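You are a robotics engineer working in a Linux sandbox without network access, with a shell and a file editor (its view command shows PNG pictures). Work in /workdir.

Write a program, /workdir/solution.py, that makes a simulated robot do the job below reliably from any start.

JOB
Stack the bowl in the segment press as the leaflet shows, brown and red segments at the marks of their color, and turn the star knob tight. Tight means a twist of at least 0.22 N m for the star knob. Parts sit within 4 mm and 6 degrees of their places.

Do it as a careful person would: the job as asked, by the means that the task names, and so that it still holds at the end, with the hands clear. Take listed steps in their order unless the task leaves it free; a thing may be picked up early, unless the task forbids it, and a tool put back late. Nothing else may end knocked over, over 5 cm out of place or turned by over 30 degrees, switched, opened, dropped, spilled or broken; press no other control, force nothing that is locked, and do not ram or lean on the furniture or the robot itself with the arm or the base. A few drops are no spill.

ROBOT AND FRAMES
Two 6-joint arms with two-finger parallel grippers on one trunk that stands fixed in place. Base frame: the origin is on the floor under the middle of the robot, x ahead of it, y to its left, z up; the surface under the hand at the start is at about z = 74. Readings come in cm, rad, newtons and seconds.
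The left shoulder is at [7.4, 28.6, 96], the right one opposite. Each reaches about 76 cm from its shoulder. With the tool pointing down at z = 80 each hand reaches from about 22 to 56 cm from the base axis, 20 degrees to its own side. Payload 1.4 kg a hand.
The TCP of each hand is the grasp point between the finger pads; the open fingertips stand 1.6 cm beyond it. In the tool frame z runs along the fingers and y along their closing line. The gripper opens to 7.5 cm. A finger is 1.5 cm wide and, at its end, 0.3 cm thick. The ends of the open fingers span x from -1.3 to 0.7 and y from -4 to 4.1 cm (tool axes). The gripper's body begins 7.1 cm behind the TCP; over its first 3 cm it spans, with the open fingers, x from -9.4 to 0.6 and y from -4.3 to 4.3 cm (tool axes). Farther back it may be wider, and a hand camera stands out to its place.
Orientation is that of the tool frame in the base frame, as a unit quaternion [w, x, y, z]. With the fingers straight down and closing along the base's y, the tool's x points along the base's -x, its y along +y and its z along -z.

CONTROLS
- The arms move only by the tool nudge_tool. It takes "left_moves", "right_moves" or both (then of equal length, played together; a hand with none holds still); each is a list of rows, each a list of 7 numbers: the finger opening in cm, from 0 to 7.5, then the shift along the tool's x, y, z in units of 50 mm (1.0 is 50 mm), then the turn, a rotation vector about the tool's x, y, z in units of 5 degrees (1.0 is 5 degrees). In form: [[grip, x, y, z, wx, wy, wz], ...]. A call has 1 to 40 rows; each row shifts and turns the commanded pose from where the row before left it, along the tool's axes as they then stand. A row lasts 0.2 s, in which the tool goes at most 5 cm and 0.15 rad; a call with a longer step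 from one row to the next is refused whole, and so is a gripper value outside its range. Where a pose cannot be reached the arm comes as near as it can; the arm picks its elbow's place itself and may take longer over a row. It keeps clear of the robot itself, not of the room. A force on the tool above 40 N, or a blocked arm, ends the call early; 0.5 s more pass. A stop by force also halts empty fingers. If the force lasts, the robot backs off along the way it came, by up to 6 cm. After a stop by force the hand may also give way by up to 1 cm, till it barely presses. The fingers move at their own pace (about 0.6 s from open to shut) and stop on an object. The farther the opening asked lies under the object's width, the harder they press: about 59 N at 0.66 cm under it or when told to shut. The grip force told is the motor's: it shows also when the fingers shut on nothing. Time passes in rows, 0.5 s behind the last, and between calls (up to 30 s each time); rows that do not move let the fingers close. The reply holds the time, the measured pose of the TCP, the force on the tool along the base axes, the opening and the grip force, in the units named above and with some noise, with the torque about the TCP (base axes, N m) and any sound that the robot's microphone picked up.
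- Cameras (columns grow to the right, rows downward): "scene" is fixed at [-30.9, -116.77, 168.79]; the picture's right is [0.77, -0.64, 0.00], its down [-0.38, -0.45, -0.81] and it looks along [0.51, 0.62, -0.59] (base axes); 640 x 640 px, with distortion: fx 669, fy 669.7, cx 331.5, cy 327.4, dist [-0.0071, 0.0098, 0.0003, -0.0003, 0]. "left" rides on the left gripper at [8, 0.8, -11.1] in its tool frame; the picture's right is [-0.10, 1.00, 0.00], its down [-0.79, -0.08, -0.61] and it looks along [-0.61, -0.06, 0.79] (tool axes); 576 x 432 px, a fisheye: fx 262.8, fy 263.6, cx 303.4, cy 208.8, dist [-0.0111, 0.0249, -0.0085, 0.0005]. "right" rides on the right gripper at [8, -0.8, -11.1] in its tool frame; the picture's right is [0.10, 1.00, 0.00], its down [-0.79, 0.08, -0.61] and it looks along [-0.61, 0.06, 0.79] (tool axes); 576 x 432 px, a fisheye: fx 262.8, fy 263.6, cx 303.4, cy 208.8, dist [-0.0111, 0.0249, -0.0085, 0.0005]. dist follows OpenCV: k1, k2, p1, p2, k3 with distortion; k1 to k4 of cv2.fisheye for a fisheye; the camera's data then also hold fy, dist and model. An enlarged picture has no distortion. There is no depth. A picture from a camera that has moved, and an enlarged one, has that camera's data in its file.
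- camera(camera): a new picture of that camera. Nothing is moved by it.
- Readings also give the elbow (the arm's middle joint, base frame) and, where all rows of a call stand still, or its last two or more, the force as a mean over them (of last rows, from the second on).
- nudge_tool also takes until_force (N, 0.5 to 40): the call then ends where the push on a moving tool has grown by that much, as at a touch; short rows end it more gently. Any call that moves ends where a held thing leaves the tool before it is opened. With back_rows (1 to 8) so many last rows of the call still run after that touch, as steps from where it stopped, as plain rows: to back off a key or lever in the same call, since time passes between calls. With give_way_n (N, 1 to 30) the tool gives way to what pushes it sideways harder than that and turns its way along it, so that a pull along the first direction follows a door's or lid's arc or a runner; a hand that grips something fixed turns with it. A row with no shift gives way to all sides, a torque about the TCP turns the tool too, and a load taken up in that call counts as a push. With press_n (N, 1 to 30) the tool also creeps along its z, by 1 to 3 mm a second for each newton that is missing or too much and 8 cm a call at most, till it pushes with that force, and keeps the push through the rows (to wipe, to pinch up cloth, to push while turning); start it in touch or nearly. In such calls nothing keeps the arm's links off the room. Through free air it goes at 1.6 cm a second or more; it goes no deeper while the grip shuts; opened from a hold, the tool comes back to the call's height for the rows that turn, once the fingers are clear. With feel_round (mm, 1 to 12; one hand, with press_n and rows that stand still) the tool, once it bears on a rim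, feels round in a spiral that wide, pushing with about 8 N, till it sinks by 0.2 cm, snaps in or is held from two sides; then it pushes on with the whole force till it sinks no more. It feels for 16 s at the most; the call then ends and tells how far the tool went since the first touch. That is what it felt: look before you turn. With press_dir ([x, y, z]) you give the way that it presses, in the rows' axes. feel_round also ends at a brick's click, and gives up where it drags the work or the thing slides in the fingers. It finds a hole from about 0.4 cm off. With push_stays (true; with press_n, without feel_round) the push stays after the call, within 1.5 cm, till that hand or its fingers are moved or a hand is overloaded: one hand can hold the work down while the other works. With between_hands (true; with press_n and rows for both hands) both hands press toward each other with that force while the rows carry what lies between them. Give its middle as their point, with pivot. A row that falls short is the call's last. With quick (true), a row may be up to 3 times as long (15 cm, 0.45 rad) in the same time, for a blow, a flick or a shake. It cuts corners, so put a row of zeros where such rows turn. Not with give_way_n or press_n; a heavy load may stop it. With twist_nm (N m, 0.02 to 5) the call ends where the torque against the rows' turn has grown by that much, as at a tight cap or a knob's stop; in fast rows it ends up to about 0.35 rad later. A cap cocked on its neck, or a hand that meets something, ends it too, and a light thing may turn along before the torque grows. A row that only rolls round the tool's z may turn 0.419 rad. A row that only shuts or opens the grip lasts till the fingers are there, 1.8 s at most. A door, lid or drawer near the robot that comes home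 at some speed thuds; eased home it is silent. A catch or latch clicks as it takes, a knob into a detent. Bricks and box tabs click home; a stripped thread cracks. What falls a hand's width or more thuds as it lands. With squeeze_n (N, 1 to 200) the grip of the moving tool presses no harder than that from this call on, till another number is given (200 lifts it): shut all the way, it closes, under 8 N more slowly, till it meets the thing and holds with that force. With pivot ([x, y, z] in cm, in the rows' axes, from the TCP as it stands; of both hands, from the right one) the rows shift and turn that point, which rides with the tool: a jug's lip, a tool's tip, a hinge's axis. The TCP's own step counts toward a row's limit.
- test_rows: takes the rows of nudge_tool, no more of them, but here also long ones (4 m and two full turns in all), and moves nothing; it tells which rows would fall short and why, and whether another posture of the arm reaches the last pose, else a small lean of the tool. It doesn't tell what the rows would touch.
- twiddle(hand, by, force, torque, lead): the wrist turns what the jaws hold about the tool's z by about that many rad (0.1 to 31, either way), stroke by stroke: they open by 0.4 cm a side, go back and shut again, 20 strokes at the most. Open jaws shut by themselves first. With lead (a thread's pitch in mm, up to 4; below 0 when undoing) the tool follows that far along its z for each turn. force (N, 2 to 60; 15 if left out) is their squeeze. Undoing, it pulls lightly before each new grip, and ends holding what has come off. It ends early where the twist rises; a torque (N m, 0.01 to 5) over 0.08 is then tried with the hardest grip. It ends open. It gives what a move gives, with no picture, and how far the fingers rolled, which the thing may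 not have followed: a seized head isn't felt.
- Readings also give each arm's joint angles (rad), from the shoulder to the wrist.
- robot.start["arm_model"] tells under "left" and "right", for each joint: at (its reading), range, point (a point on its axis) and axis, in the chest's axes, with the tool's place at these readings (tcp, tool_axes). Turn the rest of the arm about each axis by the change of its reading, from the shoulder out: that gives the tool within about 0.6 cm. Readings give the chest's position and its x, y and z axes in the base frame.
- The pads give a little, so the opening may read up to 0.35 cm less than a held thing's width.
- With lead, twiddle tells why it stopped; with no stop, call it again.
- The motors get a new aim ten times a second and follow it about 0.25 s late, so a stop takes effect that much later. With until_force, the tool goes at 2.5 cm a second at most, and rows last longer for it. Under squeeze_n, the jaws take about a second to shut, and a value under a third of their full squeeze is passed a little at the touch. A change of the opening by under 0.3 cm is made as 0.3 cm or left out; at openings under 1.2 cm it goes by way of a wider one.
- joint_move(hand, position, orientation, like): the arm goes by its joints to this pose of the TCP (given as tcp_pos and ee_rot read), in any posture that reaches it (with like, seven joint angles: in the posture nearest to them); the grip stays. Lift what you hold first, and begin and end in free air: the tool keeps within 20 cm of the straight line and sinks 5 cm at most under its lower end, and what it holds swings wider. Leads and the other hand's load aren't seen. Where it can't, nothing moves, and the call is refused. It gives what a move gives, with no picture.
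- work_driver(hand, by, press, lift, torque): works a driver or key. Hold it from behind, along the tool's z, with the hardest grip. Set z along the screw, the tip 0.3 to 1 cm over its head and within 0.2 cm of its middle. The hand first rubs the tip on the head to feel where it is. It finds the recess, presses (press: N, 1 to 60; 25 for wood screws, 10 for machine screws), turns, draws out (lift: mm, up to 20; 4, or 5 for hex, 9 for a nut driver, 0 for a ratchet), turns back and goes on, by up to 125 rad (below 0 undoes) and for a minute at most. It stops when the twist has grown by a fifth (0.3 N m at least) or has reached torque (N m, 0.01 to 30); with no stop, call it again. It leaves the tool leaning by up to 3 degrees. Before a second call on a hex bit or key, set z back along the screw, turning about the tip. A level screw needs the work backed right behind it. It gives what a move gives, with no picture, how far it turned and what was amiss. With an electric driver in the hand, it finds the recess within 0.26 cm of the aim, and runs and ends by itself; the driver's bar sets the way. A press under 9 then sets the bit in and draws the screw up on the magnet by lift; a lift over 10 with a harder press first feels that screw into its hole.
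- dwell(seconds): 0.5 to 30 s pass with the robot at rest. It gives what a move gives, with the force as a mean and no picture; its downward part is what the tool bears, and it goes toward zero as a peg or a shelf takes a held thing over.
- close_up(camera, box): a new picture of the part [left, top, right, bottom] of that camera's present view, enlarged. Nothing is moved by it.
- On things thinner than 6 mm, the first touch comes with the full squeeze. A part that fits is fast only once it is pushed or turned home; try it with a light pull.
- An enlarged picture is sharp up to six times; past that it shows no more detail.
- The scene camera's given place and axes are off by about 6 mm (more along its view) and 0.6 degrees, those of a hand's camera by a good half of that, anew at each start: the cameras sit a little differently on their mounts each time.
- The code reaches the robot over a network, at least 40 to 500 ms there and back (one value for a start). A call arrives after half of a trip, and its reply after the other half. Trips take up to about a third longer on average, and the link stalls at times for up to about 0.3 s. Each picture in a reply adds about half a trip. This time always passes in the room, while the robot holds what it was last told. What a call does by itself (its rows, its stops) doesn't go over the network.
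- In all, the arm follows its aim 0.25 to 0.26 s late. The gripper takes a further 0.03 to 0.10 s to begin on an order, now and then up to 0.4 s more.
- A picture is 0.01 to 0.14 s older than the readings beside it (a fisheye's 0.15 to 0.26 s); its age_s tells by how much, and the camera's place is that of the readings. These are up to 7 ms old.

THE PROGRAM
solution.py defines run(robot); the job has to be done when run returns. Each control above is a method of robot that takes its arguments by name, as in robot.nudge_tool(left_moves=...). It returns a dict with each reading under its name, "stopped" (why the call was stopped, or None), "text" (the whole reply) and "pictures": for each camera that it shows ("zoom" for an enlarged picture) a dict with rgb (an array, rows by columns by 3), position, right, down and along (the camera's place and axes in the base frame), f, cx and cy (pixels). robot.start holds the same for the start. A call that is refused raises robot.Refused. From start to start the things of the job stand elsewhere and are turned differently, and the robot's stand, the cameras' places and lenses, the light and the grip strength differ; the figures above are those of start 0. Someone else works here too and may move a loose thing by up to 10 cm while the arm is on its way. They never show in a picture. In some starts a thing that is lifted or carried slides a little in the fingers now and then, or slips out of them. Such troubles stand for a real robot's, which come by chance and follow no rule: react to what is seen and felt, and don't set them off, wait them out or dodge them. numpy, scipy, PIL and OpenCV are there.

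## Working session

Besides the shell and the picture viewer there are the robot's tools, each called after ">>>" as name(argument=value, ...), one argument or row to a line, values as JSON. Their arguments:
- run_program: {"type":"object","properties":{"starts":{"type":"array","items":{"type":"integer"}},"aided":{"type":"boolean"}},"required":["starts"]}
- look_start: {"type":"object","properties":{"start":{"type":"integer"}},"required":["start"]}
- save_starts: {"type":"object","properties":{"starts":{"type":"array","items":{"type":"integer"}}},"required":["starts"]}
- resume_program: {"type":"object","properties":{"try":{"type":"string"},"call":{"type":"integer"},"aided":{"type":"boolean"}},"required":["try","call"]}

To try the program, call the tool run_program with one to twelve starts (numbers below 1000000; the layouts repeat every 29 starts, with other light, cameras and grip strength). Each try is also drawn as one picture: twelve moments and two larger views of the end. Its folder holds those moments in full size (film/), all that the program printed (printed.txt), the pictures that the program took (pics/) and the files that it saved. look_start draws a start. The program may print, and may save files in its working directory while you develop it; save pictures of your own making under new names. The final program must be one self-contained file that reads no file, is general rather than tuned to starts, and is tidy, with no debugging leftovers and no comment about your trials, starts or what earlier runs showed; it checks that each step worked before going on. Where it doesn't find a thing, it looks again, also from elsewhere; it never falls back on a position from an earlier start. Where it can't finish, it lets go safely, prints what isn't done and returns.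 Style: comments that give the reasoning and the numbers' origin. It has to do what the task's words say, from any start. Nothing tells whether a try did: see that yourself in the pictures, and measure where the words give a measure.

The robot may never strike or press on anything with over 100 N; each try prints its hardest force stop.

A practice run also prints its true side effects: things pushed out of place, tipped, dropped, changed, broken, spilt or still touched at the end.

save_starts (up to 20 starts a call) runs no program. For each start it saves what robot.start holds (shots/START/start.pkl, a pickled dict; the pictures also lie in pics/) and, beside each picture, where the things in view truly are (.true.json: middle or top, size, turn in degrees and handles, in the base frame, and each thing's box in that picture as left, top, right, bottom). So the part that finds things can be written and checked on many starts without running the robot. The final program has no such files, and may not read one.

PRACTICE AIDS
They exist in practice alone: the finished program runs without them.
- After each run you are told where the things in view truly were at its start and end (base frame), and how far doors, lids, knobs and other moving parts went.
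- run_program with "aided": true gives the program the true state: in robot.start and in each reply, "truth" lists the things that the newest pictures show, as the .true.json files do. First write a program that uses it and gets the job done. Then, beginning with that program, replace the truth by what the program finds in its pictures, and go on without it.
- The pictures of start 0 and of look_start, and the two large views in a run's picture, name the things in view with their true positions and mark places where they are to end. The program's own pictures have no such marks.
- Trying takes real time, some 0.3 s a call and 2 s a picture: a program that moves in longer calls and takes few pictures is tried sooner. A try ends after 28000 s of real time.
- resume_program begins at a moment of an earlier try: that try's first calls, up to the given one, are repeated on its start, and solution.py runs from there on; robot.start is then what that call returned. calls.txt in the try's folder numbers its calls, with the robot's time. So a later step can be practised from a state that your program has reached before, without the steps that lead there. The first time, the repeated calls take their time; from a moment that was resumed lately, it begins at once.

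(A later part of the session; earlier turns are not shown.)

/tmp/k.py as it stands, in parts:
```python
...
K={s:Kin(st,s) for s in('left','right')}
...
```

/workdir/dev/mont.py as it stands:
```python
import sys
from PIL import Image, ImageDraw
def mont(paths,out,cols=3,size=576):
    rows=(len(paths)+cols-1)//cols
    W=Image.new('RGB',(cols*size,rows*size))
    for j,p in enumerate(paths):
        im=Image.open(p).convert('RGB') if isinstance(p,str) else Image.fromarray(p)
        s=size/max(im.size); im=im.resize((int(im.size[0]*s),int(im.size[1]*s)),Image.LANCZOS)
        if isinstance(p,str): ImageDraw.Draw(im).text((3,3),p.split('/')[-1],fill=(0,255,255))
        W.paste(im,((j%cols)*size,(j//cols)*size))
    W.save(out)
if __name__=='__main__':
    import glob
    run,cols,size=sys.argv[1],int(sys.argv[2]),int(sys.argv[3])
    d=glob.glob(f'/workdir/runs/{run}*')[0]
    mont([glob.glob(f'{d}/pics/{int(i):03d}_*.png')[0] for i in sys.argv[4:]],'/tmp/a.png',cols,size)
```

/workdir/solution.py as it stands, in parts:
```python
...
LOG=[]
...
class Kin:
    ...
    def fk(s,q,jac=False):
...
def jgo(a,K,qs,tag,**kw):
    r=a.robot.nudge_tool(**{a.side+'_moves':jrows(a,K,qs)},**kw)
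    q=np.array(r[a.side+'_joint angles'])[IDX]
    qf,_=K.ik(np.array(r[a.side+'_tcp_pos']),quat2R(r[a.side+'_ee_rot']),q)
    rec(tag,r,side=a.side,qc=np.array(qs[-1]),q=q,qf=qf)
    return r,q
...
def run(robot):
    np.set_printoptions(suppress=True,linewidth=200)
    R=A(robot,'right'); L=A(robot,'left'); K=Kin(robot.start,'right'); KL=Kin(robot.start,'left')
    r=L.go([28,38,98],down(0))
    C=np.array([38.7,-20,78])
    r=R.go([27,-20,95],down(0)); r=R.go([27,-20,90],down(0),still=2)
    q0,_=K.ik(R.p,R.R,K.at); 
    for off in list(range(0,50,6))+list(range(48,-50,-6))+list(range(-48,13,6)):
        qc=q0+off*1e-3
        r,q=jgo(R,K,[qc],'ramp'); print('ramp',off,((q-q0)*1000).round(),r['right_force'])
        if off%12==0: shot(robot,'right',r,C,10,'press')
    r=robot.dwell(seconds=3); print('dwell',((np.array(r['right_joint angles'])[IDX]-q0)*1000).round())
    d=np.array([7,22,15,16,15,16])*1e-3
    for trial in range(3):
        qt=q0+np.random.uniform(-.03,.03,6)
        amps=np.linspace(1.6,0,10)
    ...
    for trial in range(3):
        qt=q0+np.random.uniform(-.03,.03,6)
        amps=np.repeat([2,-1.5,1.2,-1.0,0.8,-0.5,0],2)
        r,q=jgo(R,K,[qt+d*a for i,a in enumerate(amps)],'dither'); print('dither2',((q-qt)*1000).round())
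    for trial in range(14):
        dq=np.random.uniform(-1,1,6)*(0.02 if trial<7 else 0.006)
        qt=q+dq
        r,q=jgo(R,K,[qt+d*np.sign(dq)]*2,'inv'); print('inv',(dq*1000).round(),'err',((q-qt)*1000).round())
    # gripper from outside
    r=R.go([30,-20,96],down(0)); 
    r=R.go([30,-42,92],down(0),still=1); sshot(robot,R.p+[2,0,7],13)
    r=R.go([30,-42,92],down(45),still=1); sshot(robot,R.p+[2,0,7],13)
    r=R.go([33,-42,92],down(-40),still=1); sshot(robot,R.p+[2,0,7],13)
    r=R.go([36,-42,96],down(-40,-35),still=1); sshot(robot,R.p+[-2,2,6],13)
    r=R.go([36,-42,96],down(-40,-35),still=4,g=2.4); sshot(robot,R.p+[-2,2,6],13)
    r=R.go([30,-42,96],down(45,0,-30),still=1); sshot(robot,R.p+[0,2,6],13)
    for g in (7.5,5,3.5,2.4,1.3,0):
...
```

>>> run_program(
  starts=[0],
)

```text
start 0: the program crashed; ended at 42 s after 62 calls; force stops 0; side effects: none; picture: runs/007_start0/film.png
truly, at the start (base frame, cm): segment press middle [38.7, -20.0, 83.3], turned -90.0 degrees; maple segment middle [31.5, -5.0, 76.6], turned -95.0 degrees; walnut segment middle [31.5, 8.6, 76.6], turned -88.0 degrees; maple segment middle [31.5, 1.8, 76.6], turned -92.0 degrees; padauk segment middle [26.0, 25.8, 75.5], turned -153.0 degrees; maple segment middle [37.7, -5.0, 76.6], turned -89.0 degrees; walnut segment middle [39.1, 9.6, 76.6], turned 113.0 degrees; maple segment middle [37.7, 1.8, 76.6], turned -86.0 degrees; padauk segment middle [36.2, 19.8, 76.6], turned -17.0 degrees; maple segment middle [43.9, -5.0, 76.6], turned -94.0 degrees; walnut segment middle [43.9, 8.6, 76.6], turned -87.0 degrees; maple segment middle [43.9, 1.8, 76.6], turned -91.0 degrees; padauk segment middle [41.8, 17.2, 76.6], turned 99.0 degrees; centering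 spider middle [53.4, 2.5, 79.0], turned 40.0 degrees; large walnut ring middle [37.3, -40.0, 76.4], turned -90.0 degrees; middle maple ring middle [45.4, -59.5, 76.4], turned -35.0 degrees
truly, at the end (base frame, cm): segment press middle [38.7, -20.0, 83.3], turned -90.0 degrees; maple segment middle [31.5, -5.0, 76.6], turned -95.0 degrees; walnut segment middle [31.5, 8.6, 76.6], turned -88.0 degrees; maple segment middle [31.5, 1.8, 76.6], turned -92.0 degrees; padauk segment middle [26.0, 25.8, 75.5], turned -153.0 degrees; maple segment middle [37.7, -5.0, 76.6], turned -89.0 degrees; walnut segment middle [39.1, 9.6, 76.6], turned 113.0 degrees; maple segment middle [37.7, 1.8, 76.6], turned -86.0 degrees; padauk segment middle [36.2, 19.8, 76.6], turned -17.0 degrees; maple segment middle [43.9, -5.0, 76.6], turned -94.0 degrees; walnut segment middle [43.9, 8.6, 76.6], turned -87.0 degrees; maple segment middle [43.9, 1.8, 76.6], turned -91.0 degrees; padauk segment middle [41.8, 17.2, 76.6], turned 99.0 degrees; centering spider middle [53.4, 2.5, 79.0], turned 40.0 degrees; large walnut ring middle [37.3, -40.0, 76.4], turned -90.0 degrees; middle maple ring middle [45.4, -59.5, 76.4], turned -35.0 degrees
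21.] [-0.4, 1.5, -3.0]
ramp 0 [12. 30. 16. 18. 19. 16.] [-1.3, 1.2, -3.6]
press 32 [204. 148.] [394. 304.] 2.75 times
ramp -6 [ 5. 17. 12. 10. 12. 14.] [-0.3, 1.8, -3.2]
ramp -12 [-0. 14.  9.  3.  7.  5.] [-0.4, 1.8, -3.5]
press 35 [200. 136.] [391. 294.] 2.77 times
ramp -18 [-10.   7.   2.  -3.   0.  -7.] [0.2, 1.5, -3.4]
ramp -24 [-14.   7.  -9.  -4.  -5.  -8.] [-0.8, 2.1, -4.0]
press 38 [197. 123.] [389. 283.] 2.75 times
ramp -30 [-22.  -9. -11. -15. -11. -15.] [-0.4, 2.2, -2.9]
ramp -36 [-29. -12. -16. -18. -18. -24.] [-0.8, 1.7, -2.9]
press 41 [195. 110.] [387. 272.] 2.71 times
ramp -42 [-35. -14. -25. -24. -25. -31.] [-0.1, 2.3, -3.4]
ramp -48 [-42. -19. -30. -29. -32. -38.] [0.9, 2.7, -4.4]
press 44 [191.  97.] [384. 261.] 2.65 times
ramp -48 [-42. -19. -32. -29. -33. -40.] [-0.6, 2.1, -4.3]
press 46 [190.  97.] [383. 261.] 2.65 times
ramp -42 [-40. -21. -32. -29. -33. -38.] [2.0, 0.7, -1.1]
ramp -36 [-40. -21. -30. -29. -33. -38.] [2.3, 1.4, -1.5]
press 49 [190.  97.] [383. 261.] 2.65 times
ramp -30 [-35. -21. -30. -29. -32. -36.] [2.7, 0.4, -0.6]
ramp -24 [-35. -19. -30. -29. -32. -36.] [3.1, 0.0, 0.7]
press 52 [189.  98.] [382. 262.] 2.66 times
ramp -18 [-28. -19. -30. -29. -30. -36.] [2.5, -1.0, 1.4]
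ramp -12 [-24. -19. -26. -27. -30. -31.] [0.8, -3.4, 1.3]
press 55 [188. 102.] [380. 264.] 2.67 times
ramp -6 [-15. -19. -19. -20. -21. -19.] [-0.2, -1.4, 2.3]
ramp 0 [ -7. -16. -16. -17. -14. -15.] [1.0, -1.0, 3.0]
press 58 [190. 112.] [381. 272.] 2.73 times
ramp 6 [ -7.  -9.  -9.  -6. -11. -12.] [-0.1, -2.0, 2.0]
ramp 12 [ 4. -2. -5. -3. -5. -0.] [1.2, -1.5, 2.5]
press 61 [194. 125.] [384. 284.] 2.77 times
dwell [ 4. -0. -4. -1. -4. -0.]
Traceback (most recent call last):
  File "solution.py", line 113, in run
    r,q=jgo(R,K,[qt+d*a*(-1)**i for i,a in enumerate(amps)],'dither'); print('dither',((q-qt)*1000).round())
        ~~~^^^^^^^^^^^^^^^^^^^^^^^^^^^^^^^^^^^^^^^^^^^^^^^^^^^^^^^^^^
  File "solution.py", line 88, in jgo
    r=a.robot.nudge_tool(**{a.side+'_moves':jrows(a,K,qs)},**kw)
Refused: row 2 steps farther than a row can; nothing moved
```

```bash
cd /workdir && grep -v '^press' runs/007_start0/printed.txt | cut -c1-130 | head -66;  ls runs/007_start0/pics | grep png | tr '\n' ' '
```

```text
go left t 2.8 n 11 err [-0.82 -0.37  0.01] [-0.2  1.   1.1] F [-6.0, -3.3, -2.8] None [] wall 1.6
go right t 4.2 n 4 err [-0.56  0.34 -0.01] [-0.3  2.6 -0.6] F [5.8, 4.1, 1.7] None [] wall 0.8
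go right t 5.6 n 4 err [-0.02  0.52  0.7 ] [ 0.8 -0.2 -0.1] F [-0.9, 1.7, 2.6] None [] wall 0.8
ramp 0 [  9.  -9. -18.  18. -12.  14.] [-1.0, 1.5, 3.4]
ramp 6 [  9.  -2. -12.  17. -12.  12.] [-0.3, 1.5, 3.1]
ramp 12 [12. -4.  3. 18. -4. 14.] [0.1, 0.0, 1.8]
ramp 18 [14.  2.  3. 20.  3. 14.] [-0.1, -0.5, 2.6]
ramp 24 [18. 10. 12. 22. 10. 16.] [0.3, -1.8, 2.3]
ramp 30 [19. 19. 14. 22. 14. 16.] [0.4, -0.9, 2.3]
ramp 36 [30. 23. 19. 22. 22. 21.] [0.8, -2.2, 2.3]
ramp 42 [32. 24. 28. 25. 26. 30.] [1.0, -1.8, 2.9]
ramp 48 [37. 35. 35. 34. 31. 32.] [-0.4, -1.6, 2.5]
ramp 48 [37. 37. 35. 36. 33. 32.] [0.0, -2.1, 2.9]
ramp 42 [37. 37. 35. 36. 33. 32.] [0.1, -1.5, 1.4]
ramp 36 [33. 35. 35. 36. 33. 32.] [-0.5, 0.7, -0.3]
ramp 30 [30. 35. 35. 34. 31. 30.] [-2.0, 0.0, -1.1]
ramp 24 [30. 35. 33. 34. 31. 30.] [-1.1, -0.6, -2.3]
ramp 18 [30. 35. 33. 34. 31. 28.] [-3.1, -0.1, -3.1]
ramp 12 [23. 35. 24. 32. 28. 26.] [-2.5, 0.5, -3.2]
ramp 6 [14. 31. 21. 24. 24. 21.] [-0.4, 1.5, -3.0]
ramp 0 [12. 30. 16. 18. 19. 16.] [-1.3, 1.2, -3.6]
ramp -6 [ 5. 17. 12. 10. 12. 14.] [-0.3, 1.8, -3.2]
ramp -12 [-0. 14.  9.  3.  7.  5.] [-0.4, 1.8, -3.5]
ramp -18 [-10.   7.   2.  -3.   0.  -7.] [0.2, 1.5, -3.4]
ramp -24 [-14.   7.  -9.  -4.  -5.  -8.] [-0.8, 2.1, -4.0]
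ramp -30 [-22.  -9. -11. -15. -11. -15.] [-0.4, 2.2, -2.9]
ramp -36 [-29. -12. -16. -18. -18. -24.] [-0.8, 1.7, -2.9]
ramp -42 [-35. -14. -25. -24. -25. -31.] [-0.1, 2.3, -3.4]
ramp -48 [-42. -19. -30. -29. -32. -38.] [0.9, 2.7, -4.4]
ramp -48 [-42. -19. -32. -29. -33. -40.] [-0.6, 2.1, -4.3]
ramp -42 [-40. -21. -32. -29. -33. -38.] [2.0, 0.7, -1.1]
ramp -36 [-40. -21. -30. -29. -33. -38.] [2.3, 1.4, -1.5]
ramp -30 [-35. -21. -30. -29. -32. -36.] [2.7, 0.4, -0.6]
ramp -24 [-35. -19. -30. -29. -32. -36.] [3.1, 0.0, 0.7]
ramp -18 [-28. -19. -30. -29. -30. -36.] [2.5, -1.0, 1.4]
ramp -12 [-24. -19. -26. -27. -30. -31.] [0.8, -3.4, 1.3]
ramp -6 [-15. -19. -19. -20. -21. -19.] [-0.2, -1.4, 2.3]
ramp 0 [ -7. -16. -16. -17. -14. -15.] [1.0, -1.0, 3.0]
ramp 6 [ -7.  -9.  -9.  -6. -11. -12.] [-0.1, -2.0, 2.0]
ramp 12 [ 4. -2. -5. -3. -5. -0.] [1.2, -1.5, 2.5]
dwell [ 4. -0. -4. -1. -4. -0.]
Traceback (most recent call last):
  File "solution.py", line 113, in run
    r,q=jgo(R,K,[qt+d*a*(-1)**i for i,a in enumerate(amps)],'dither'); print('dither',((q-qt)*1000).round())
        ~~~^^^^^^^^^^^^^^^^^^^^^^^^^^^^^^^^^^^^^^^^^^^^^^^^^^^^^^^^^^
  File "solution.py", line 88, in jgo
    r=a.robot.nudge_tool(**{a.side+'_moves':jrows(a,K,qs)},**kw)
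Refused: row 2 steps farther than a row can; nothing moved
000_left.png 000_right.png 000_scene.png 006_zoom.png 009_zoom.png 012_zoom.png 016_zoom.png 019_zoom.png 021_zoom.png 025_zoom.png 028_zoom.png 031_zoom.png 035_zoom.png 038_zoom.png 041_zoom.png 045_zoom.png 048_zoom.png 050_zoom.png 053_zoom.png 057_zoom.png 060_zoom.png 063_zoom.png 067_zoom.png 
```

```bash
cd /workdir && python3 - <<'EOF'
import pickle,numpy as np
np.set_printoptions(suppress=True,linewidth=200)
log=pickle.load(open('/workdir/runs/007_start0/log.pkl','rb'))
for d in log:
    if d['tag']=='ramp': print(((d['qc']-d['qf'])*1000).round(1),end=' | ')
EOF
python3 - <<'EOF'
s=open('/workdir/solution.py').read()
a=s.index("    for off in list(range(0,50,6))"); b=s.index("    # gripper from outside")
s=s[:a]+'''    d=np.array([7,22,15,16,15,16])*1e-3; sg=np.array([1,1,-1,1,1,1])
    def jg(qs,tag,qt):
        r,q=jgo(R,K,qs,tag); qf=LOG[-1]['qf']; pt,Rt=K.fk(qt)
        print(tag,((qf-qt)*1000).round(),(np.array(r['right_tcp_pos'])-pt).round(2),r['t']); return qf
    for name,amps in (('A',[a*(-1)**i for i,a in enumerate(np.linspace(2.2,0,12))]),('B',np.repeat([2,-1.6,1.3,-1.1,0.9,-0.6,0],2)),('C',[a*(-1)**i for i,a in enumerate(np.linspace(1.5,0.5,7))]+[0])):
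      for trial in range(4):
        qt=q0+np.random.uniform(-.015,.015,6)
        q=jg([qt+d*sg*a for a in amps],'dither'+name,qt)
    for trial in range(16):
        dq=np.random.uniform(-1,1,6)*(0.02 if trial<8 else 0.006)
        qt=q+dq; print((dq*1000).round(),end='')
        q=jg([qt+d*np.sign(dq)]*2,'inv',qt)
    for trial in range(8):
        qt=q0+np.random.uniform(-.01,.01,6)
        q=jg([qt-d*sg*1.0,qt-d*sg*2.0,qt-d*sg*2.0,qt,qt+d*sg*.5,qt+d*sg*.8,qt+d*sg,qt+d*sg],'oneway',qt)
'''+s[b:]
open('/workdir/solution.py','w').write(s)
EOF
```

```text
[-10.4   9.7  19.2 -19.9  11.5 -12.4] | [ -3.9   7.4  18.9 -12.7  16.4  -7.9] | [-0.9 14.1 10.5 -6.7 15.1 -2.9] | [ 3.1 17.3 13.6 -1.7 15.3  3. ] | [ 7.4 14.7 12.8  3.2 12.9  9.2] | [10.3 11.  17.   8.3 15.5 13.9] | [ 5.4 14.1 16.6 13.2 13.2 12.7] | [10.2 16.4 15.1 15.4 15.  13.1] | [11.6 12.6 13.7 14.6 16.3 18. ] | [10.7 10.8 14.  12.6 13.6 14.8] | [4.8 4.6 8.6 6.1 7.6 9. ] | [ 2.6 -0.7  3.3 -0.4  3.1  4.9] | [-0.6 -5.1 -3.7 -4.1 -2.1  1.7] | [ -6.3 -10.   -9.6  -9.6  -8.8  -6. ] | [-10.9 -16.4 -14.1 -15.8 -13.  -12.5] | [-10.4 -22.  -12.  -20.5 -17.2 -13.7] | [ -8.6 -24.9 -15.7 -16.9 -19.  -15.6] | [-12.4 -26.6 -16.6 -17.2 -20.6 -17. ] | [-11.1 -23.4 -16.1 -18.  -18.1 -19.4] | [-11.8 -25.2 -20.5 -14.8 -19.5 -17.9] | [ -8.2 -25.9 -17.5 -17.  -17.7 -12.2] | [ -9.5 -30.3 -14.6 -18.7 -18.7 -15.5] | [ -9.  -20.5 -18.5 -15.2 -19.9 -15.1] | [ -5.4 -23.8 -19.8 -17.2 -17.   -9.9] | [ -7.4 -28.6 -15.8 -19.8 -17.3 -10.2] | [ -6.4 -26.7 -19.4 -17.1 -16.8  -9.7] | [ -5.8 -26.6 -19.1 -16.8 -14.9  -9.2] | [ -0.7 -20.9 -11.2 -12.4  -9.   -4.1] | [  4.3 -14.1  -6.   -6.4  -3.    3. ] | [ 5.1 -8.7  0.3 -0.7  0.9  7.9] | [11.2 -3.6  6.2  4.4  7.6 13.9] | [10.3  2.3 12.  10.2 11.3 17.1] | [12.8  8.  13.6 14.8 17.1 17.7] | [11.  13.3 14.8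 13.6 16.6 14.3] | [ 5.7 16.5 16.  15.6 13.8 15.4] | [12.7 16.6 14.4 12.8 17.5 18.6] | [10.2 13.1 17.7 14.4 19.1 14.2] | 
```

>>> run_program(
  starts=[0],
  aided=true,
)

```text
start 0: the program ran to its end; ended at 107 s after 68 calls; force stops 0; side effects: none; picture: runs/008_start0/film.png
truly, at the start (base frame, cm): segment press middle [38.7, -20.0, 83.3], turned -90.0 degrees; maple segment middle [31.5, -5.0, 76.6], turned -95.0 degrees; walnut segment middle [31.5, 8.6, 76.6], turned -88.0 degrees; maple segment middle [31.5, 1.8, 76.6], turned -92.0 degrees; padauk segment middle [26.0, 25.8, 75.5], turned -153.0 degrees; maple segment middle [37.7, -5.0, 76.6], turned -89.0 degrees; walnut segment middle [39.1, 9.6, 76.6], turned 113.0 degrees; maple segment middle [37.7, 1.8, 76.6], turned -86.0 degrees; padauk segment middle [36.2, 19.8, 76.6], turned -17.0 degrees; maple segment middle [43.9, -5.0, 76.6], turned -94.0 degrees; walnut segment middle [43.9, 8.6, 76.6], turned -87.0 degrees; maple segment middle [43.9, 1.8, 76.6], turned -91.0 degrees; padauk segment middle [41.8, 17.2, 76.6], turned 99.0 degrees; centering spider middle [53.4, 2.5, 79.0], turned 40.0 degrees; large walnut ring middle [37.3, -40.0, 76.4], turned -90.0 degrees; middle maple ring middle [45.4, -59.5, 76.4], turned -35.0 degrees
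truly, at the end (base frame, cm): segment press middle [38.7, -20.0, 83.3], turned -90.0 degrees; maple segment middle [31.5, -5.0, 76.6], turned -95.0 degrees; walnut segment middle [31.5, 8.6, 76.6], turned -88.0 degrees; maple segment middle [31.5, 1.8, 76.6], turned -92.0 degrees; padauk segment middle [26.0, 25.8, 75.5], turned -153.0 degrees; maple segment middle [37.7, -5.0, 76.6], turned -89.0 degrees; walnut segment middle [39.1, 9.6, 76.6], turned 113.0 degrees; maple segment middle [37.7, 1.8, 76.6], turned -86.0 degrees; padauk segment middle [36.2, 19.8, 76.6], turned -17.0 degrees; maple segment middle [43.9, -5.0, 76.6], turned -94.0 degrees; walnut segment middle [43.9, 8.6, 76.6], turned -87.0 degrees; maple segment middle [43.9, 1.8, 76.6], turned -91.0 degrees; padauk segment middle [41.8, 17.2, 76.6], turned 99.0 degrees; centering spider middle [53.4, 2.5, 79.0], turned 40.0 degrees; large walnut ring middle [37.3, -40.0, 76.4], turned -90.0 degrees; middle maple ring middle [45.4, -59.5, 76.4], turned -35.0 degrees
.] [-0.21 -0.24 -0.24] 66.9
oneway [ 2.  2. 10. -4.  0. -2.] [-0.26 -0.08 -0.27] 69.0
oneway [ 3. 11.  4.  2.  4.  0.] [-0.24 -0.1  -0.31] 71.3
oneway [-3.  8.  5.  2.  1. -1.] [-0.21 -0.18 -0.27] 73.5
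go right t 74.7 n 3 err [ 0.33  0.43 -0.21] [ 0.8 -1.7 -0.3] F [-6.7, -1.3, -3.0] None [] wall 1.1
go right t 77.1 n 9 err [-0.89  0.45  0.01] [-0.1  1.4 -0.6] F [-4.8, 4.1, -1.7] None [] wall 1.4
go right t 79.4 n 8 err [-0.17 -0.33 -0.18] [ 0.   1.5 -1.6] F [5.1, -3.3, 0.6] None [] wall 1.4
go right t 82.9 n 14 err [-0.16  0.16  0.  ] [-0.8 -0.2  1.6] F [-6.2, 4.8, -2.5] None [] wall 1.9
go right t 85.0 n 7 err [ 0.03 -0.02 -0.18] [0.6 1.6 0.5] F [5.2, -2.7, 1.9] None [] wall 1.1
go right t 87.1 n 5 err [ 0.08 -0.06 -0.22] [0.5 1.2 0.6] F [4.8, -3.5, 1.8] None [] wall 1.1
go right t 90.4 n 16 err [ 1.1  -0.12 -0.14] [ -7.2  -8.1 -18.5] F [-6.9, 2.8, -2.7] None [] wall 1.8
go right t 93.5 n 12 err [ 0.76  0.1  -0.12] [ -4.7  -6.8 -15.8] F [7.3, -2.7, 1.7] None [] wall 1.7
7.5
go right t 95.4 n 5 err [ 0.74  0.09 -0.13] [ -4.8  -6.7 -16. ] F [5.9, -2.5, 1.8] None [] wall 0.9
4.99
go right t 97.3 n 5 err [ 0.73  0.1  -0.13] [ -4.8  -6.7 -15.9] F [6.0, -2.4, 1.7] None [] wall 1.2
3.5
go right t 99.2 n 5 err [ 0.72  0.1  -0.14] [ -4.8  -6.6 -16. ] F [5.4, -2.4, 1.7] None [] wall 1.0
2.39
go right t 101.1 n 5 err [ 0.69  0.11 -0.12] [ -4.8  -6.6 -16. ] F [5.8, -3.4, 2.5] None [] wall 1.0
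1.3
go right t 103.0 n 5 err [ 0.68  0.11 -0.12] [ -4.9  -6.7 -16. ] F [5.5, -2.9, 2.2] None [] wall 1.1
0.0
t: 104.0
left_tcp_pos: [27.69, 38.04, 98.21]
left_ee_rot: [-0.001, -0.003, 1.0, 0.0]
left_force: [-0.9, -0.5, -0.1]
left_torque: [0.01, 0.03, 0.06]
left_opening: 7.5
left_gripper_force: 0.1
left_joint angles: [-0.3, 0.005, 0.0, 1.812, 1.325, 1.571, -0.293]
left_elbow: [7.99, 30.61, 122.4]
right_tcp_pos: [31.77, -42.13, 91.84]
right_ee_rot: [0.005, -0.06, 0.998, -0.009]
right_force: [-5.2, 2.6, -3.0]
right_torque: [-0.12, -0.07, -0.04]
right_opening: 0.0
right_gripper_force: 45.2
right_joint angles: [-0.361, 0.206, 0.0, 1.843, 1.077, 1.583, -0.482]
right_elbow: [12.92, -32.62, 121.78]
chest position: [0.01, 0.0, 96.01]
chest axes: [[1.0, 0.0, 0.0], [0.0, 1.0, 0.0], [0.0, 0.0, 1.0]]
go right t 105.0 n 2 err [-0.33 -0.18 -0.1 ] [-0.9 -0.2 -0.9] F [-6.8, 2.7, -2.7] None [] wall 0.6
go right t 106.0 n 2 err [-0.04 -0.28 -0.51] [-0.7  0.1 -0.9] F [-2.2, 0.5, -2.6] None [] wall 0.6
go right t 107.0 n 2 err [-0.18 -0.24  0.75] [-0.8 -0.1 -0.8] F [0.7, -1.1, 3.2] None [] wall 0.6
```

```bash
cd /workdir && grep -v '^press' runs/008_start0/printed.txt | cut -c1-130 | head -42;  ls runs/008_start0/pics | grep png | tr '\n' ' '
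```

```text
go left t 2.8 n 11 err [-0.83 -0.4   0.  ] [-0.2  1.   1.6] F [-6.1, -3.3, -3.0] None [] wall 1.6
go right t 4.3 n 4 err [-0.34  0.37 -0.05] [ 0.   1.8 -0.3] F [5.9, 4.1, 1.8] None [] wall 0.9
go right t 5.7 n 4 err [-0.06  0.47  0.65] [ 0.9 -0.2 -0.1] F [-0.1, 1.5, 2.6] None [] wall 0.8
ditherA [ 6.  9. -5.  7. -1.  9.] [-0.12  0.15 -0.07] 8.6
ditherA [ 4.  9.  0. -4. -3. -6.] [-0.04  0.12 -0.21] 11.6
ditherA [ 1. 10.  8. -4.  6.  6.] [-0.17 -0.13 -0.38] 14.6
ditherA [-5.  7. -3.  5. -5. -1.] [-0.04 -0.05 -0.04] 17.6
ditherB [-1. -1.  5. -1.  1. -2.] [-0.11 -0.09 -0.08] 21.0
ditherB [-2.  2.  3.  2.  2. -3.] [-0.1  -0.13 -0.1 ] 24.4
ditherB [1. 0. 0. 4. 5. 1.] [-0.08 -0.09 -0.  ] 27.8
ditherB [-2.  2.  2.  3.  2. -0.] [-0.12 -0.13 -0.07] 31.2
ditherC [-2. -0.  6.  9.  6.  1.] [-0.32 -0.28 -0.08] 33.5
ditherC [ 4. -1.  0.  7. 16.  4.] [-0.11 -0.21  0.02] 35.7
ditherC [ 2.  5.  7. -1. -3. -4.] [-0.26 -0.02 -0.25] 37.9
ditherC [-2.  6.  2. -3.  3.  1.] [ 0.03 -0.08 -0.18] 40.1
[-11.   8.  -8.   6. -17.  -9.]inv [-1.  6.  8. -1.  4. -7.] [-0.22 -0.22 -0.29] 41.1
[-1. -6.  0. -4. -6. -2.]inv [ 1.  3. -1. -1.  3. -5.] [ 0.02 -0.04 -0.05] 42.1
[-19.  -7.   1.   8. -11.  17.]inv [ 1.  3. -2. -0.  4.  1.] [ 0.05 -0.02 -0.03] 43.1
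[  5. -19.   8.   7.  18.  -8.]inv [ 2.  5. -3.  1.  3. -4.] [ 0.04 -0.01 -0.04] 44.1
[-14. -10.  10.  -0. -16.  -7.]inv [ 2. -2.  2. -5.  8. -1.] [ 0.08 -0.06 -0.04] 45.1
[-16. -20. -11.   7.   7.  -0.]inv [-2. -0.  3.  3. -2. -6.] [-0.13 -0.08 -0.03] 46.0
[-19. -13.   3.  -1.   3.   9.]inv [ 3. -3. -0. -5.  3.  1.] [0.13 0.05 0.04] 47.0
[-12.  -4.  -7. -17.  12.  -7.]inv [ 4.  2.  5.  2.  5. -1.] [-0.22 -0.05 -0.15] 48.0
[ 4.  2.  2. -6.  1. -4.]inv [ 1. 11. -0.  0.  1. -5.] [-0.05 -0.03 -0.21] 49.0
[-4.  0.  1. -2. -3.  1.]inv [-2. 11.  1.  1.  1. -1.] [-0.07 -0.09 -0.23] 50.0
[ 5.  2. -1.  3. -1.  0.]inv [ 1. 14. -2.  4.  1.  0.] [-0.13 -0.03 -0.24] 51.0
[ 4. -1.  5.  4. -1.  0.]inv [-4. -1. -1.  1. -1.  1.] [ 0.04 -0.05  0.04] 51.9
[-5. -1. -5. -5.  3. -4.]inv [-3. -2.  6. -3.  4. -4.] [-0.08 -0.17 -0.11] 52.9
[-6. -1. -0. -6.  1.  6.]inv [-7. -1. -1. -3.  0. -4.] [ 0.15 -0.15  0.02] 54.0
[-4. -4.  1.  5.  5.  2.]inv [-3. -2.  5.  2. -1.  1.] [-0.18 -0.1  -0.06] 55.0
[-0. -4. -0. -1.  4.  2.]inv [-2. -1.  2. -6. -1. -0.] [ 0.08 -0.01 -0.04] 55.9
oneway [-3.  3. 12. -5.  1. -2.] [-0.23 -0.2  -0.32] 58.1
oneway [-1.  8.  6.  1.  2. -1.] [-0.21 -0.17 -0.28] 60.3
oneway [-0.  7.  7. -0.  4. -0.] [-0.22 -0.16 -0.29] 62.5
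oneway [2. 5. 7. 1. 5. 1.] [-0.27 -0.14 -0.26] 64.7
oneway [-4.  8.  4.  5.  2. -3.] [-0.21 -0.24 -0.24] 66.9
oneway [ 2.  2. 10. -4.  0. -2.] [-0.26 -0.08 -0.27] 69.0
oneway [ 3. 11.  4.  2.  4.  0.] [-0.24 -0.1  -0.31] 71.3
oneway [-3.  8.  5.  2.  1. -1.] [-0.21 -0.18 -0.27] 73.5
go right t 74.7 n 3 err [ 0.33  0.43 -0.21] [ 0.8 -1.7 -0.3] F [-6.7, -1.3, -3.0] None [] wall 1.1
go right t 77.1 n 9 err [-0.89  0.45  0.01] [-0.1  1.4 -0.6] F [-4.8, 4.1, -1.7] None [] wall 1.4
go right t 79.4 n 8 err [-0.17 -0.33 -0.18] [ 0.   1.5 -1.6] F [5.1, -3.3, 0.6] None [] wall 1.4
000_left.png 000_right.png 000_scene.png 054_zoom.png 057_zoom.png 059_zoom.png 062_zoom.png 064_zoom.png 067_zoom.png 069_zoom.png 072_zoom.png 074_zoom.png 076_zoom.png 079_zoom.png 081_zoom.png 
```

```bash
cd /workdir
python3 dev/mont.py 008 3 576 54 57 59 62 64 67 69 76 81
```

```text
(no output)
```

View /tmp/a.png

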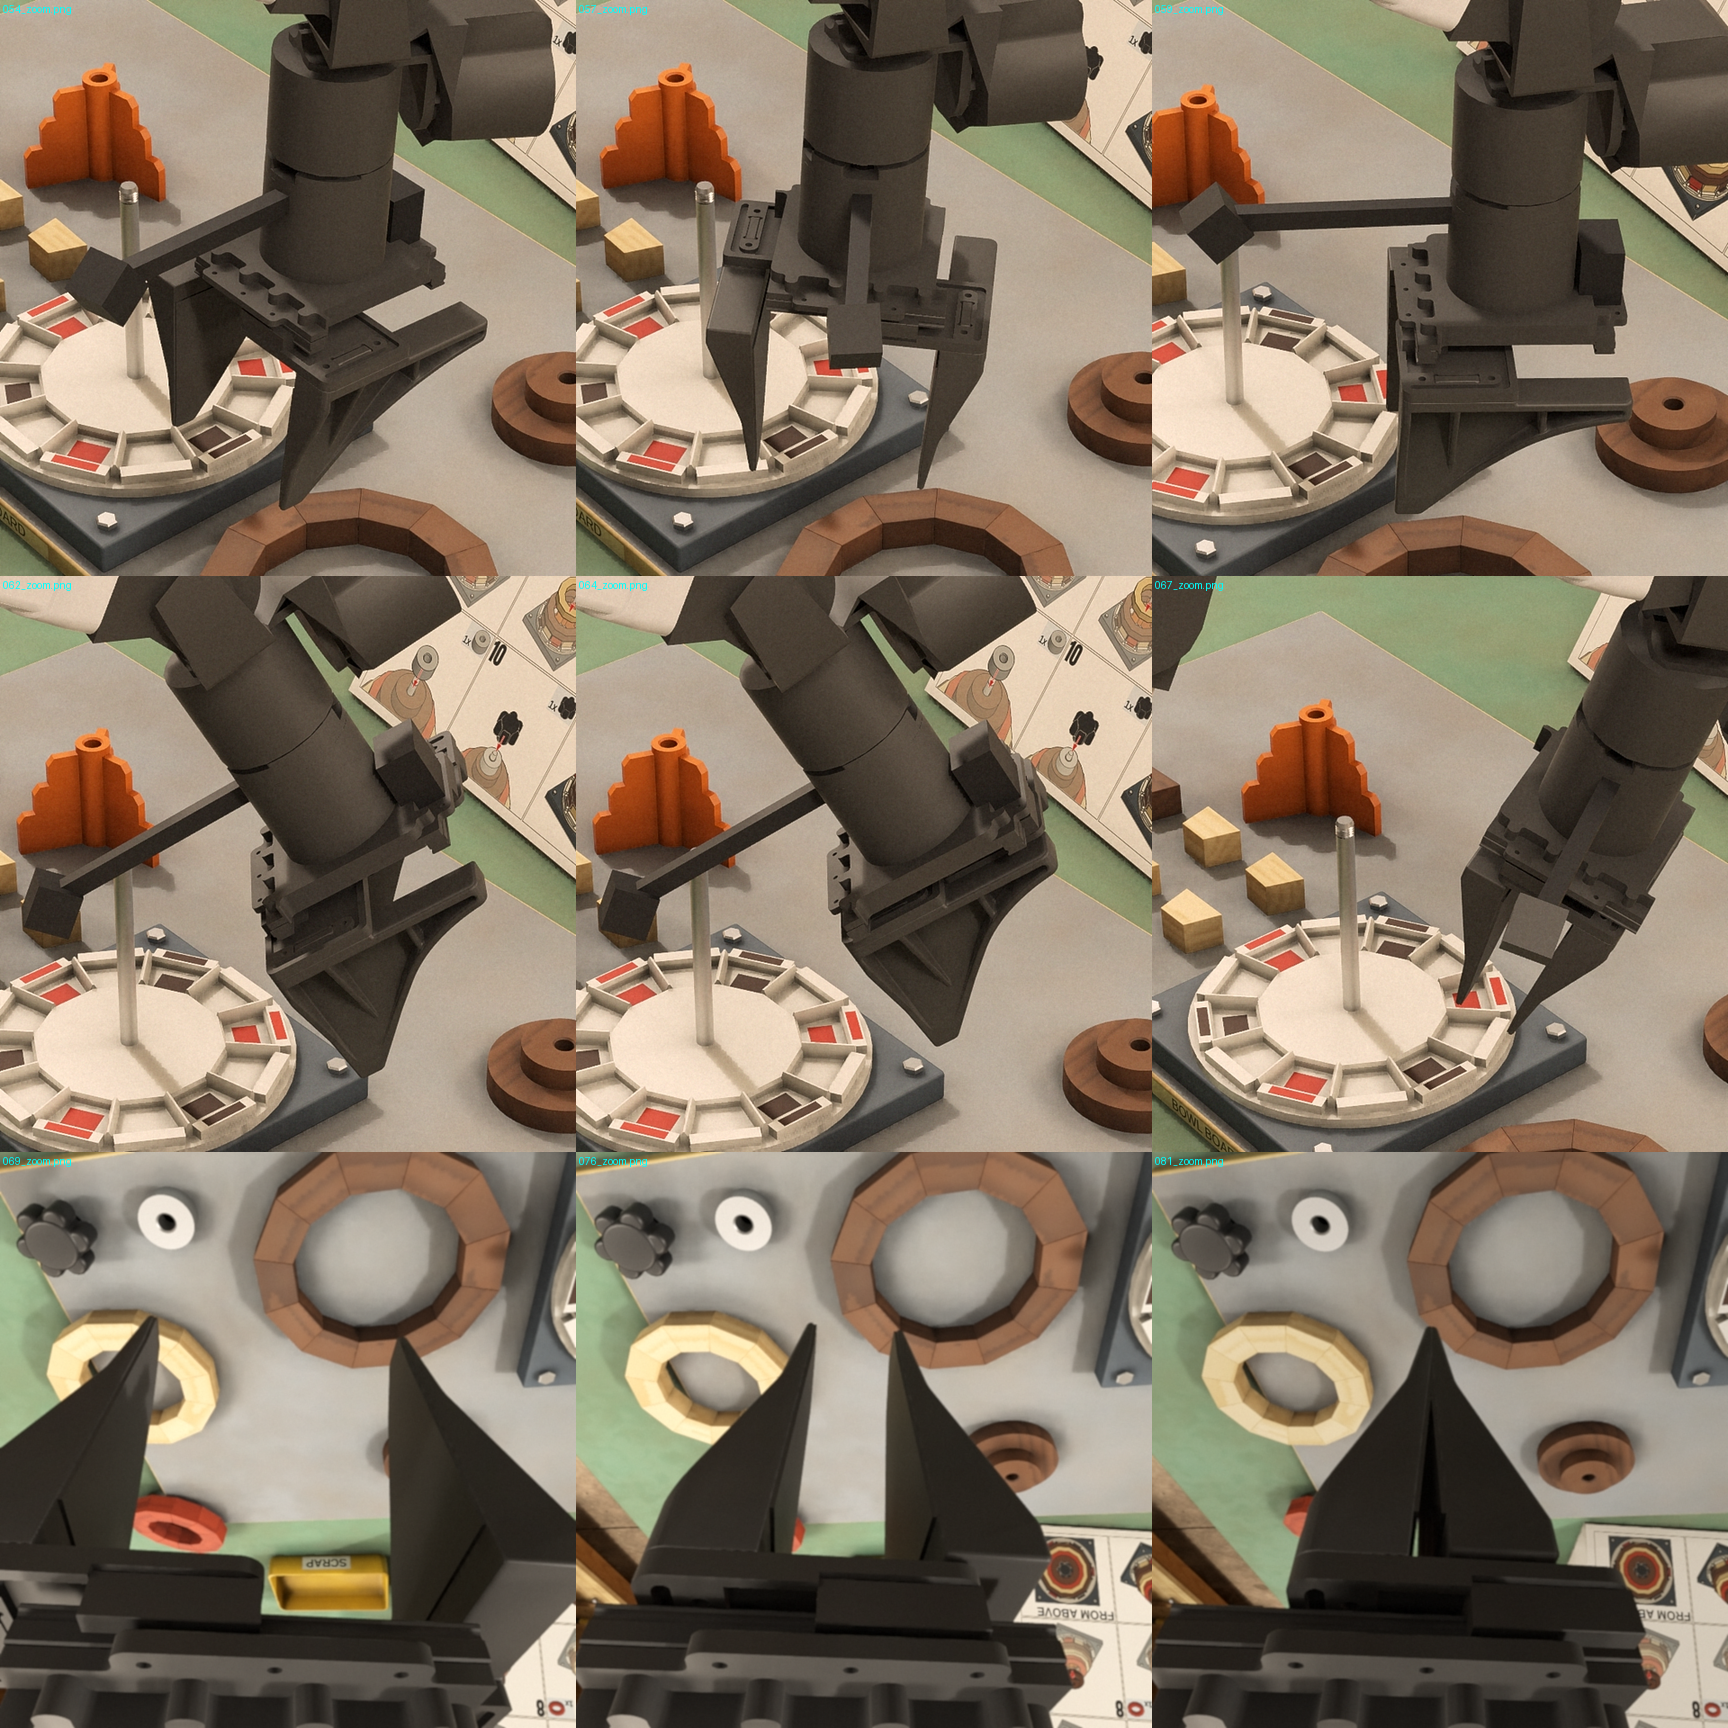

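```bash
mkdir -p /workdir/dev/src && cd /workdir && cat > dev/src/10_geometry.py <<'EOF'
import cv2
import numpy as np
from scipy.spatial import ConvexHull
from scipy.spatial.transform import Rotation

# ---------------------------------------------------------------------------------------------
# Rigid motions. Lengths are in cm, angles in rad, poses are 4 x 4 matrices.
# ---------------------------------------------------------------------------------------------
X, Y, Z = np.eye(3)
DEG = np.pi / 180


def unit(v):
    v = np.asarray(v, float)
    return v / np.maximum(np.linalg.norm(v, axis=-1, keepdims=True), 1e-12)


def norm(v):
    return float(np.linalg.norm(v))


def turn(vector):
    """The rotation matrix of a rotation vector."""
    return cv2.Rodrigues(np.asarray(vector, float).copy())[0]


def turn_vector(matrix):
    return Rotation.from_matrix(matrix).as_rotvec()


def turn_onto(a, b):
    """The least rotation that takes direction a to direction b."""
    axis = np.cross(a, b)
    return turn(unit(axis) * np.arctan2(norm(axis), np.dot(a, b)))


def pose(rotation=None, place=(0, 0, 0)):
    out = np.eye(4)
    if rotation is not None:
        out[:3, :3] = rotation
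    out[:3, 3] = place
    return out


def shift(place):
    return pose(None, place)


def spin(vector):
    return pose(turn(vector))


def inverse(T):
    return pose(T[:3, :3].T, -T[:3, :3].T @ T[:3, 3])


def carry(T, points):
    return np.asarray(points, float) @ T[:3, :3].T + T[:3, 3]


def nudged(T, step):
    """T shifted by step[:3] and turned about its own origin by step[3:], both in the outer axes."""
    return pose(turn(step[3:]) @ T[:3, :3], T[:3, 3] + step[:3])


def gap(T, goal):
    """The step for which nudged(T, step) is the goal."""
    return np.r_[goal[:3, 3] - T[:3, 3], turn_vector(goal[:3, :3] @ T[:3, :3].T)]


def polar(radius, angle, z=0.0):
    return np.array([radius * np.cos(angle), radius * np.sin(angle), z])


def wrap(angle, period=2 * np.pi):
    return (angle + period / 2) % period - period / 2


EOF
cat > dev/src/20_shapes.py <<'EOF'
# ---------------------------------------------------------------------------------------------
# Shapes: edges to be matched with pictures, and convex solids that hide or hinder.
# ---------------------------------------------------------------------------------------------
class Solids:
    """A union of convex solids, each given by its corner points."""

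    def __init__(self, corners):
        self.corners = [np.asarray(c, float) for c in corners]
        planes = [np.unique(ConvexHull(c).equations.round(4), axis=0) for c in self.corners]
        most = max(len(p) for p in planes)
        self.planes = np.array([np.vstack([p, np.repeat(p[:1], most - len(p), 0)]) for p in planes])

    def distance(self, points):
        """A lower bound of each point's distance from the solids; negative inside."""
        return (self.planes[:, :, :3] @ points.T + self.planes[:, :, 3:]).max(1).min(0)

    def hides(self, points, eye, grown=-0.03):
        """Which points are hidden from the eye. Shrunk a little, a solid spares its own edges."""
        at_point = self.planes[:, :, :3] @ points.T + self.planes[:, :, 3:] - grown
        at_eye = (self.planes[:, :, :3] @ eye + self.planes[:, :, 3] - grown)[:, :, None]
        slope = at_eye - at_point
        cut = -at_point / np.where(np.abs(slope) < 1e-9, 1e-9, slope)
        enter = np.where(slope <= -1e-9, cut, 0).max(1)
        leave = np.where(slope > -1e-9, cut, 1).min(1)
        return (enter < leave).any(0)


class Shape:
    """Edges are (start, end, one face's normal, the other's, round); a round one shows only as an outline."""

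    def __init__(self, edges, solids, spacing=0.2):
        rows = []
        for a, b, n1, n2, is_round in edges:
            count = max(1, round(norm(b - a) / spacing))
            for t in (np.arange(count) + 0.5) / count:
                rows.append(np.r_[a + t * (b - a), unit(b - a), unit(n1), unit(n2), is_round])
        rows = np.array(rows)
        self.points, self.along, self.n1, self.n2 = (rows[:, i:i + 3] for i in (0, 3, 6, 9))
        self.round = rows[:, 12] > 0
        self.solids = Solids(solids)
        self.corners = np.vstack(self.solids.corners)
        self.radius = float(np.linalg.norm(self.corners, axis=1).max())

    def visible(self, eye):
        """The numbers of the edge points that the eye sees, and which of them lie on the outline."""
        sight = unit(eye - self.points)
        front1, front2 = (sight * self.n1).sum(1) > 0, (sight * self.n2).sum(1) > 0
        outline = front1 != front2
        index = np.flatnonzero(np.where(self.round, outline, front1 | front2))
        index = index[~self.solids.hides(self.points[index], eye)]
        return index, outline[index]


def prism_corners(polygon, low, high):
    return np.array([[x, y, z] for z in (low, high) for x, y in polygon])


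def prism_edges(polygon, low, high):
    """The edges of a counter-clockwise polygon drawn out along z."""
    p = np.c_[polygon, np.zeros(len(polygon))]
    sides = unit(np.cross(np.roll(p, -1, 0) - p, Z))
    edges = []
    for i, a in enumerate(p):
        b = p[(i + 1) % len(p)]
        edges += [(a + low * Z, b + low * Z, sides[i], -Z, False), (a + high * Z, b + high * Z, sides[i], Z, False),
                  (a + low * Z, a + high * Z, sides[i], sides[i - 1], sides[i] @ sides[i - 1] > np.cos(25 * DEG))]
    return edges


def regular(radius, sides=24, phase=0.0):
    return [polar(radius, phase + 2 * np.pi * i / sides)[:2] for i in range(sides)]


def rectangle(x0, x1, y0, y1):
    return [(x0, y0), (x1, y0), (x1, y1), (x0, y1)]


def painted(polygon, z, facing=Z):
    """The border of a mark or a hole on a level face."""
    p = np.c_[polygon, np.full(len(polygon), z)]
    return [(a, b, facing, facing, False) for a, b in zip(p, np.roll(p, -1, 0))]


def placed(T, edges):
    R = T[:3, :3]
    return [(carry(T, a), carry(T, b), R @ n1, R @ n2, r) for a, b, n1, n2, r in edges]


EOF
cat > dev/tools.py <<'EOF'
import glob, json, pickle, sys, os
import numpy as np, cv2
from PIL import Image
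np.set_printoptions(suppress=True,linewidth=180,precision=3)
def rundir(n): return sorted(glob.glob(f'/workdir/runs/{int(n):03d}_*'))[0]
def loadpic(path):
    d=json.load(open(path[:-4]+'.json')); d={k:(np.array(v) if isinstance(v,list) else v) for k,v in d.items()}
    d['rgb']=np.array(Image.open(path).convert('RGB')); d['path']=path; return d
def pic(run,n): return loadpic(glob.glob(f'{rundir(run)}/pics/{n:03d}_*.png')[0])
def zooms(run): return [loadpic(p) for p in sorted(glob.glob(f'{rundir(run)}/pics/*_zoom.png'))]
def loadsrc(g,upto=99):
    for p in sorted(glob.glob('/workdir/dev/src/*.py')):
        if int(os.path.basename(p)[:2])<=upto: exec(compile(open(p).read(),p,'exec'),g)
from mont import mont
EOF
cat > /tmp/r.py <<'EOF'
import sys; sys.path.insert(0,'/workdir/dev')
from tools import *
loadsrc(globals())
p=pic(4,6)
R=np.array([p['right'],p['down'],p['along']]).T
s=45
xs=np.arange(-10*s,10*s)/s
U,V=np.meshgrid(xs,xs)
P=np.stack([28.7-V,-20-U,np.full_like(U,77.9)],-1)
Q=(P-p['position'])@R
m=cv2.remap(p['rgb'],(p['cx']+p['f']*Q[...,0]/Q[...,2]).astype(np.float32),(p['cy']+p['f']*Q[...,1]/Q[...,2]).astype(np.float32),cv2.INTER_CUBIC)
for k in range(0,21): cv2.line(m,(k*s,0),(k*s,8),(0,255,255)); cv2.line(m,(0,k*s),(8,k*s),(0,255,255))
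Image.fromarray(m).save('/tmp/a.png')
EOF
python3 /tmp/r.py
```

```text
(no output)
```

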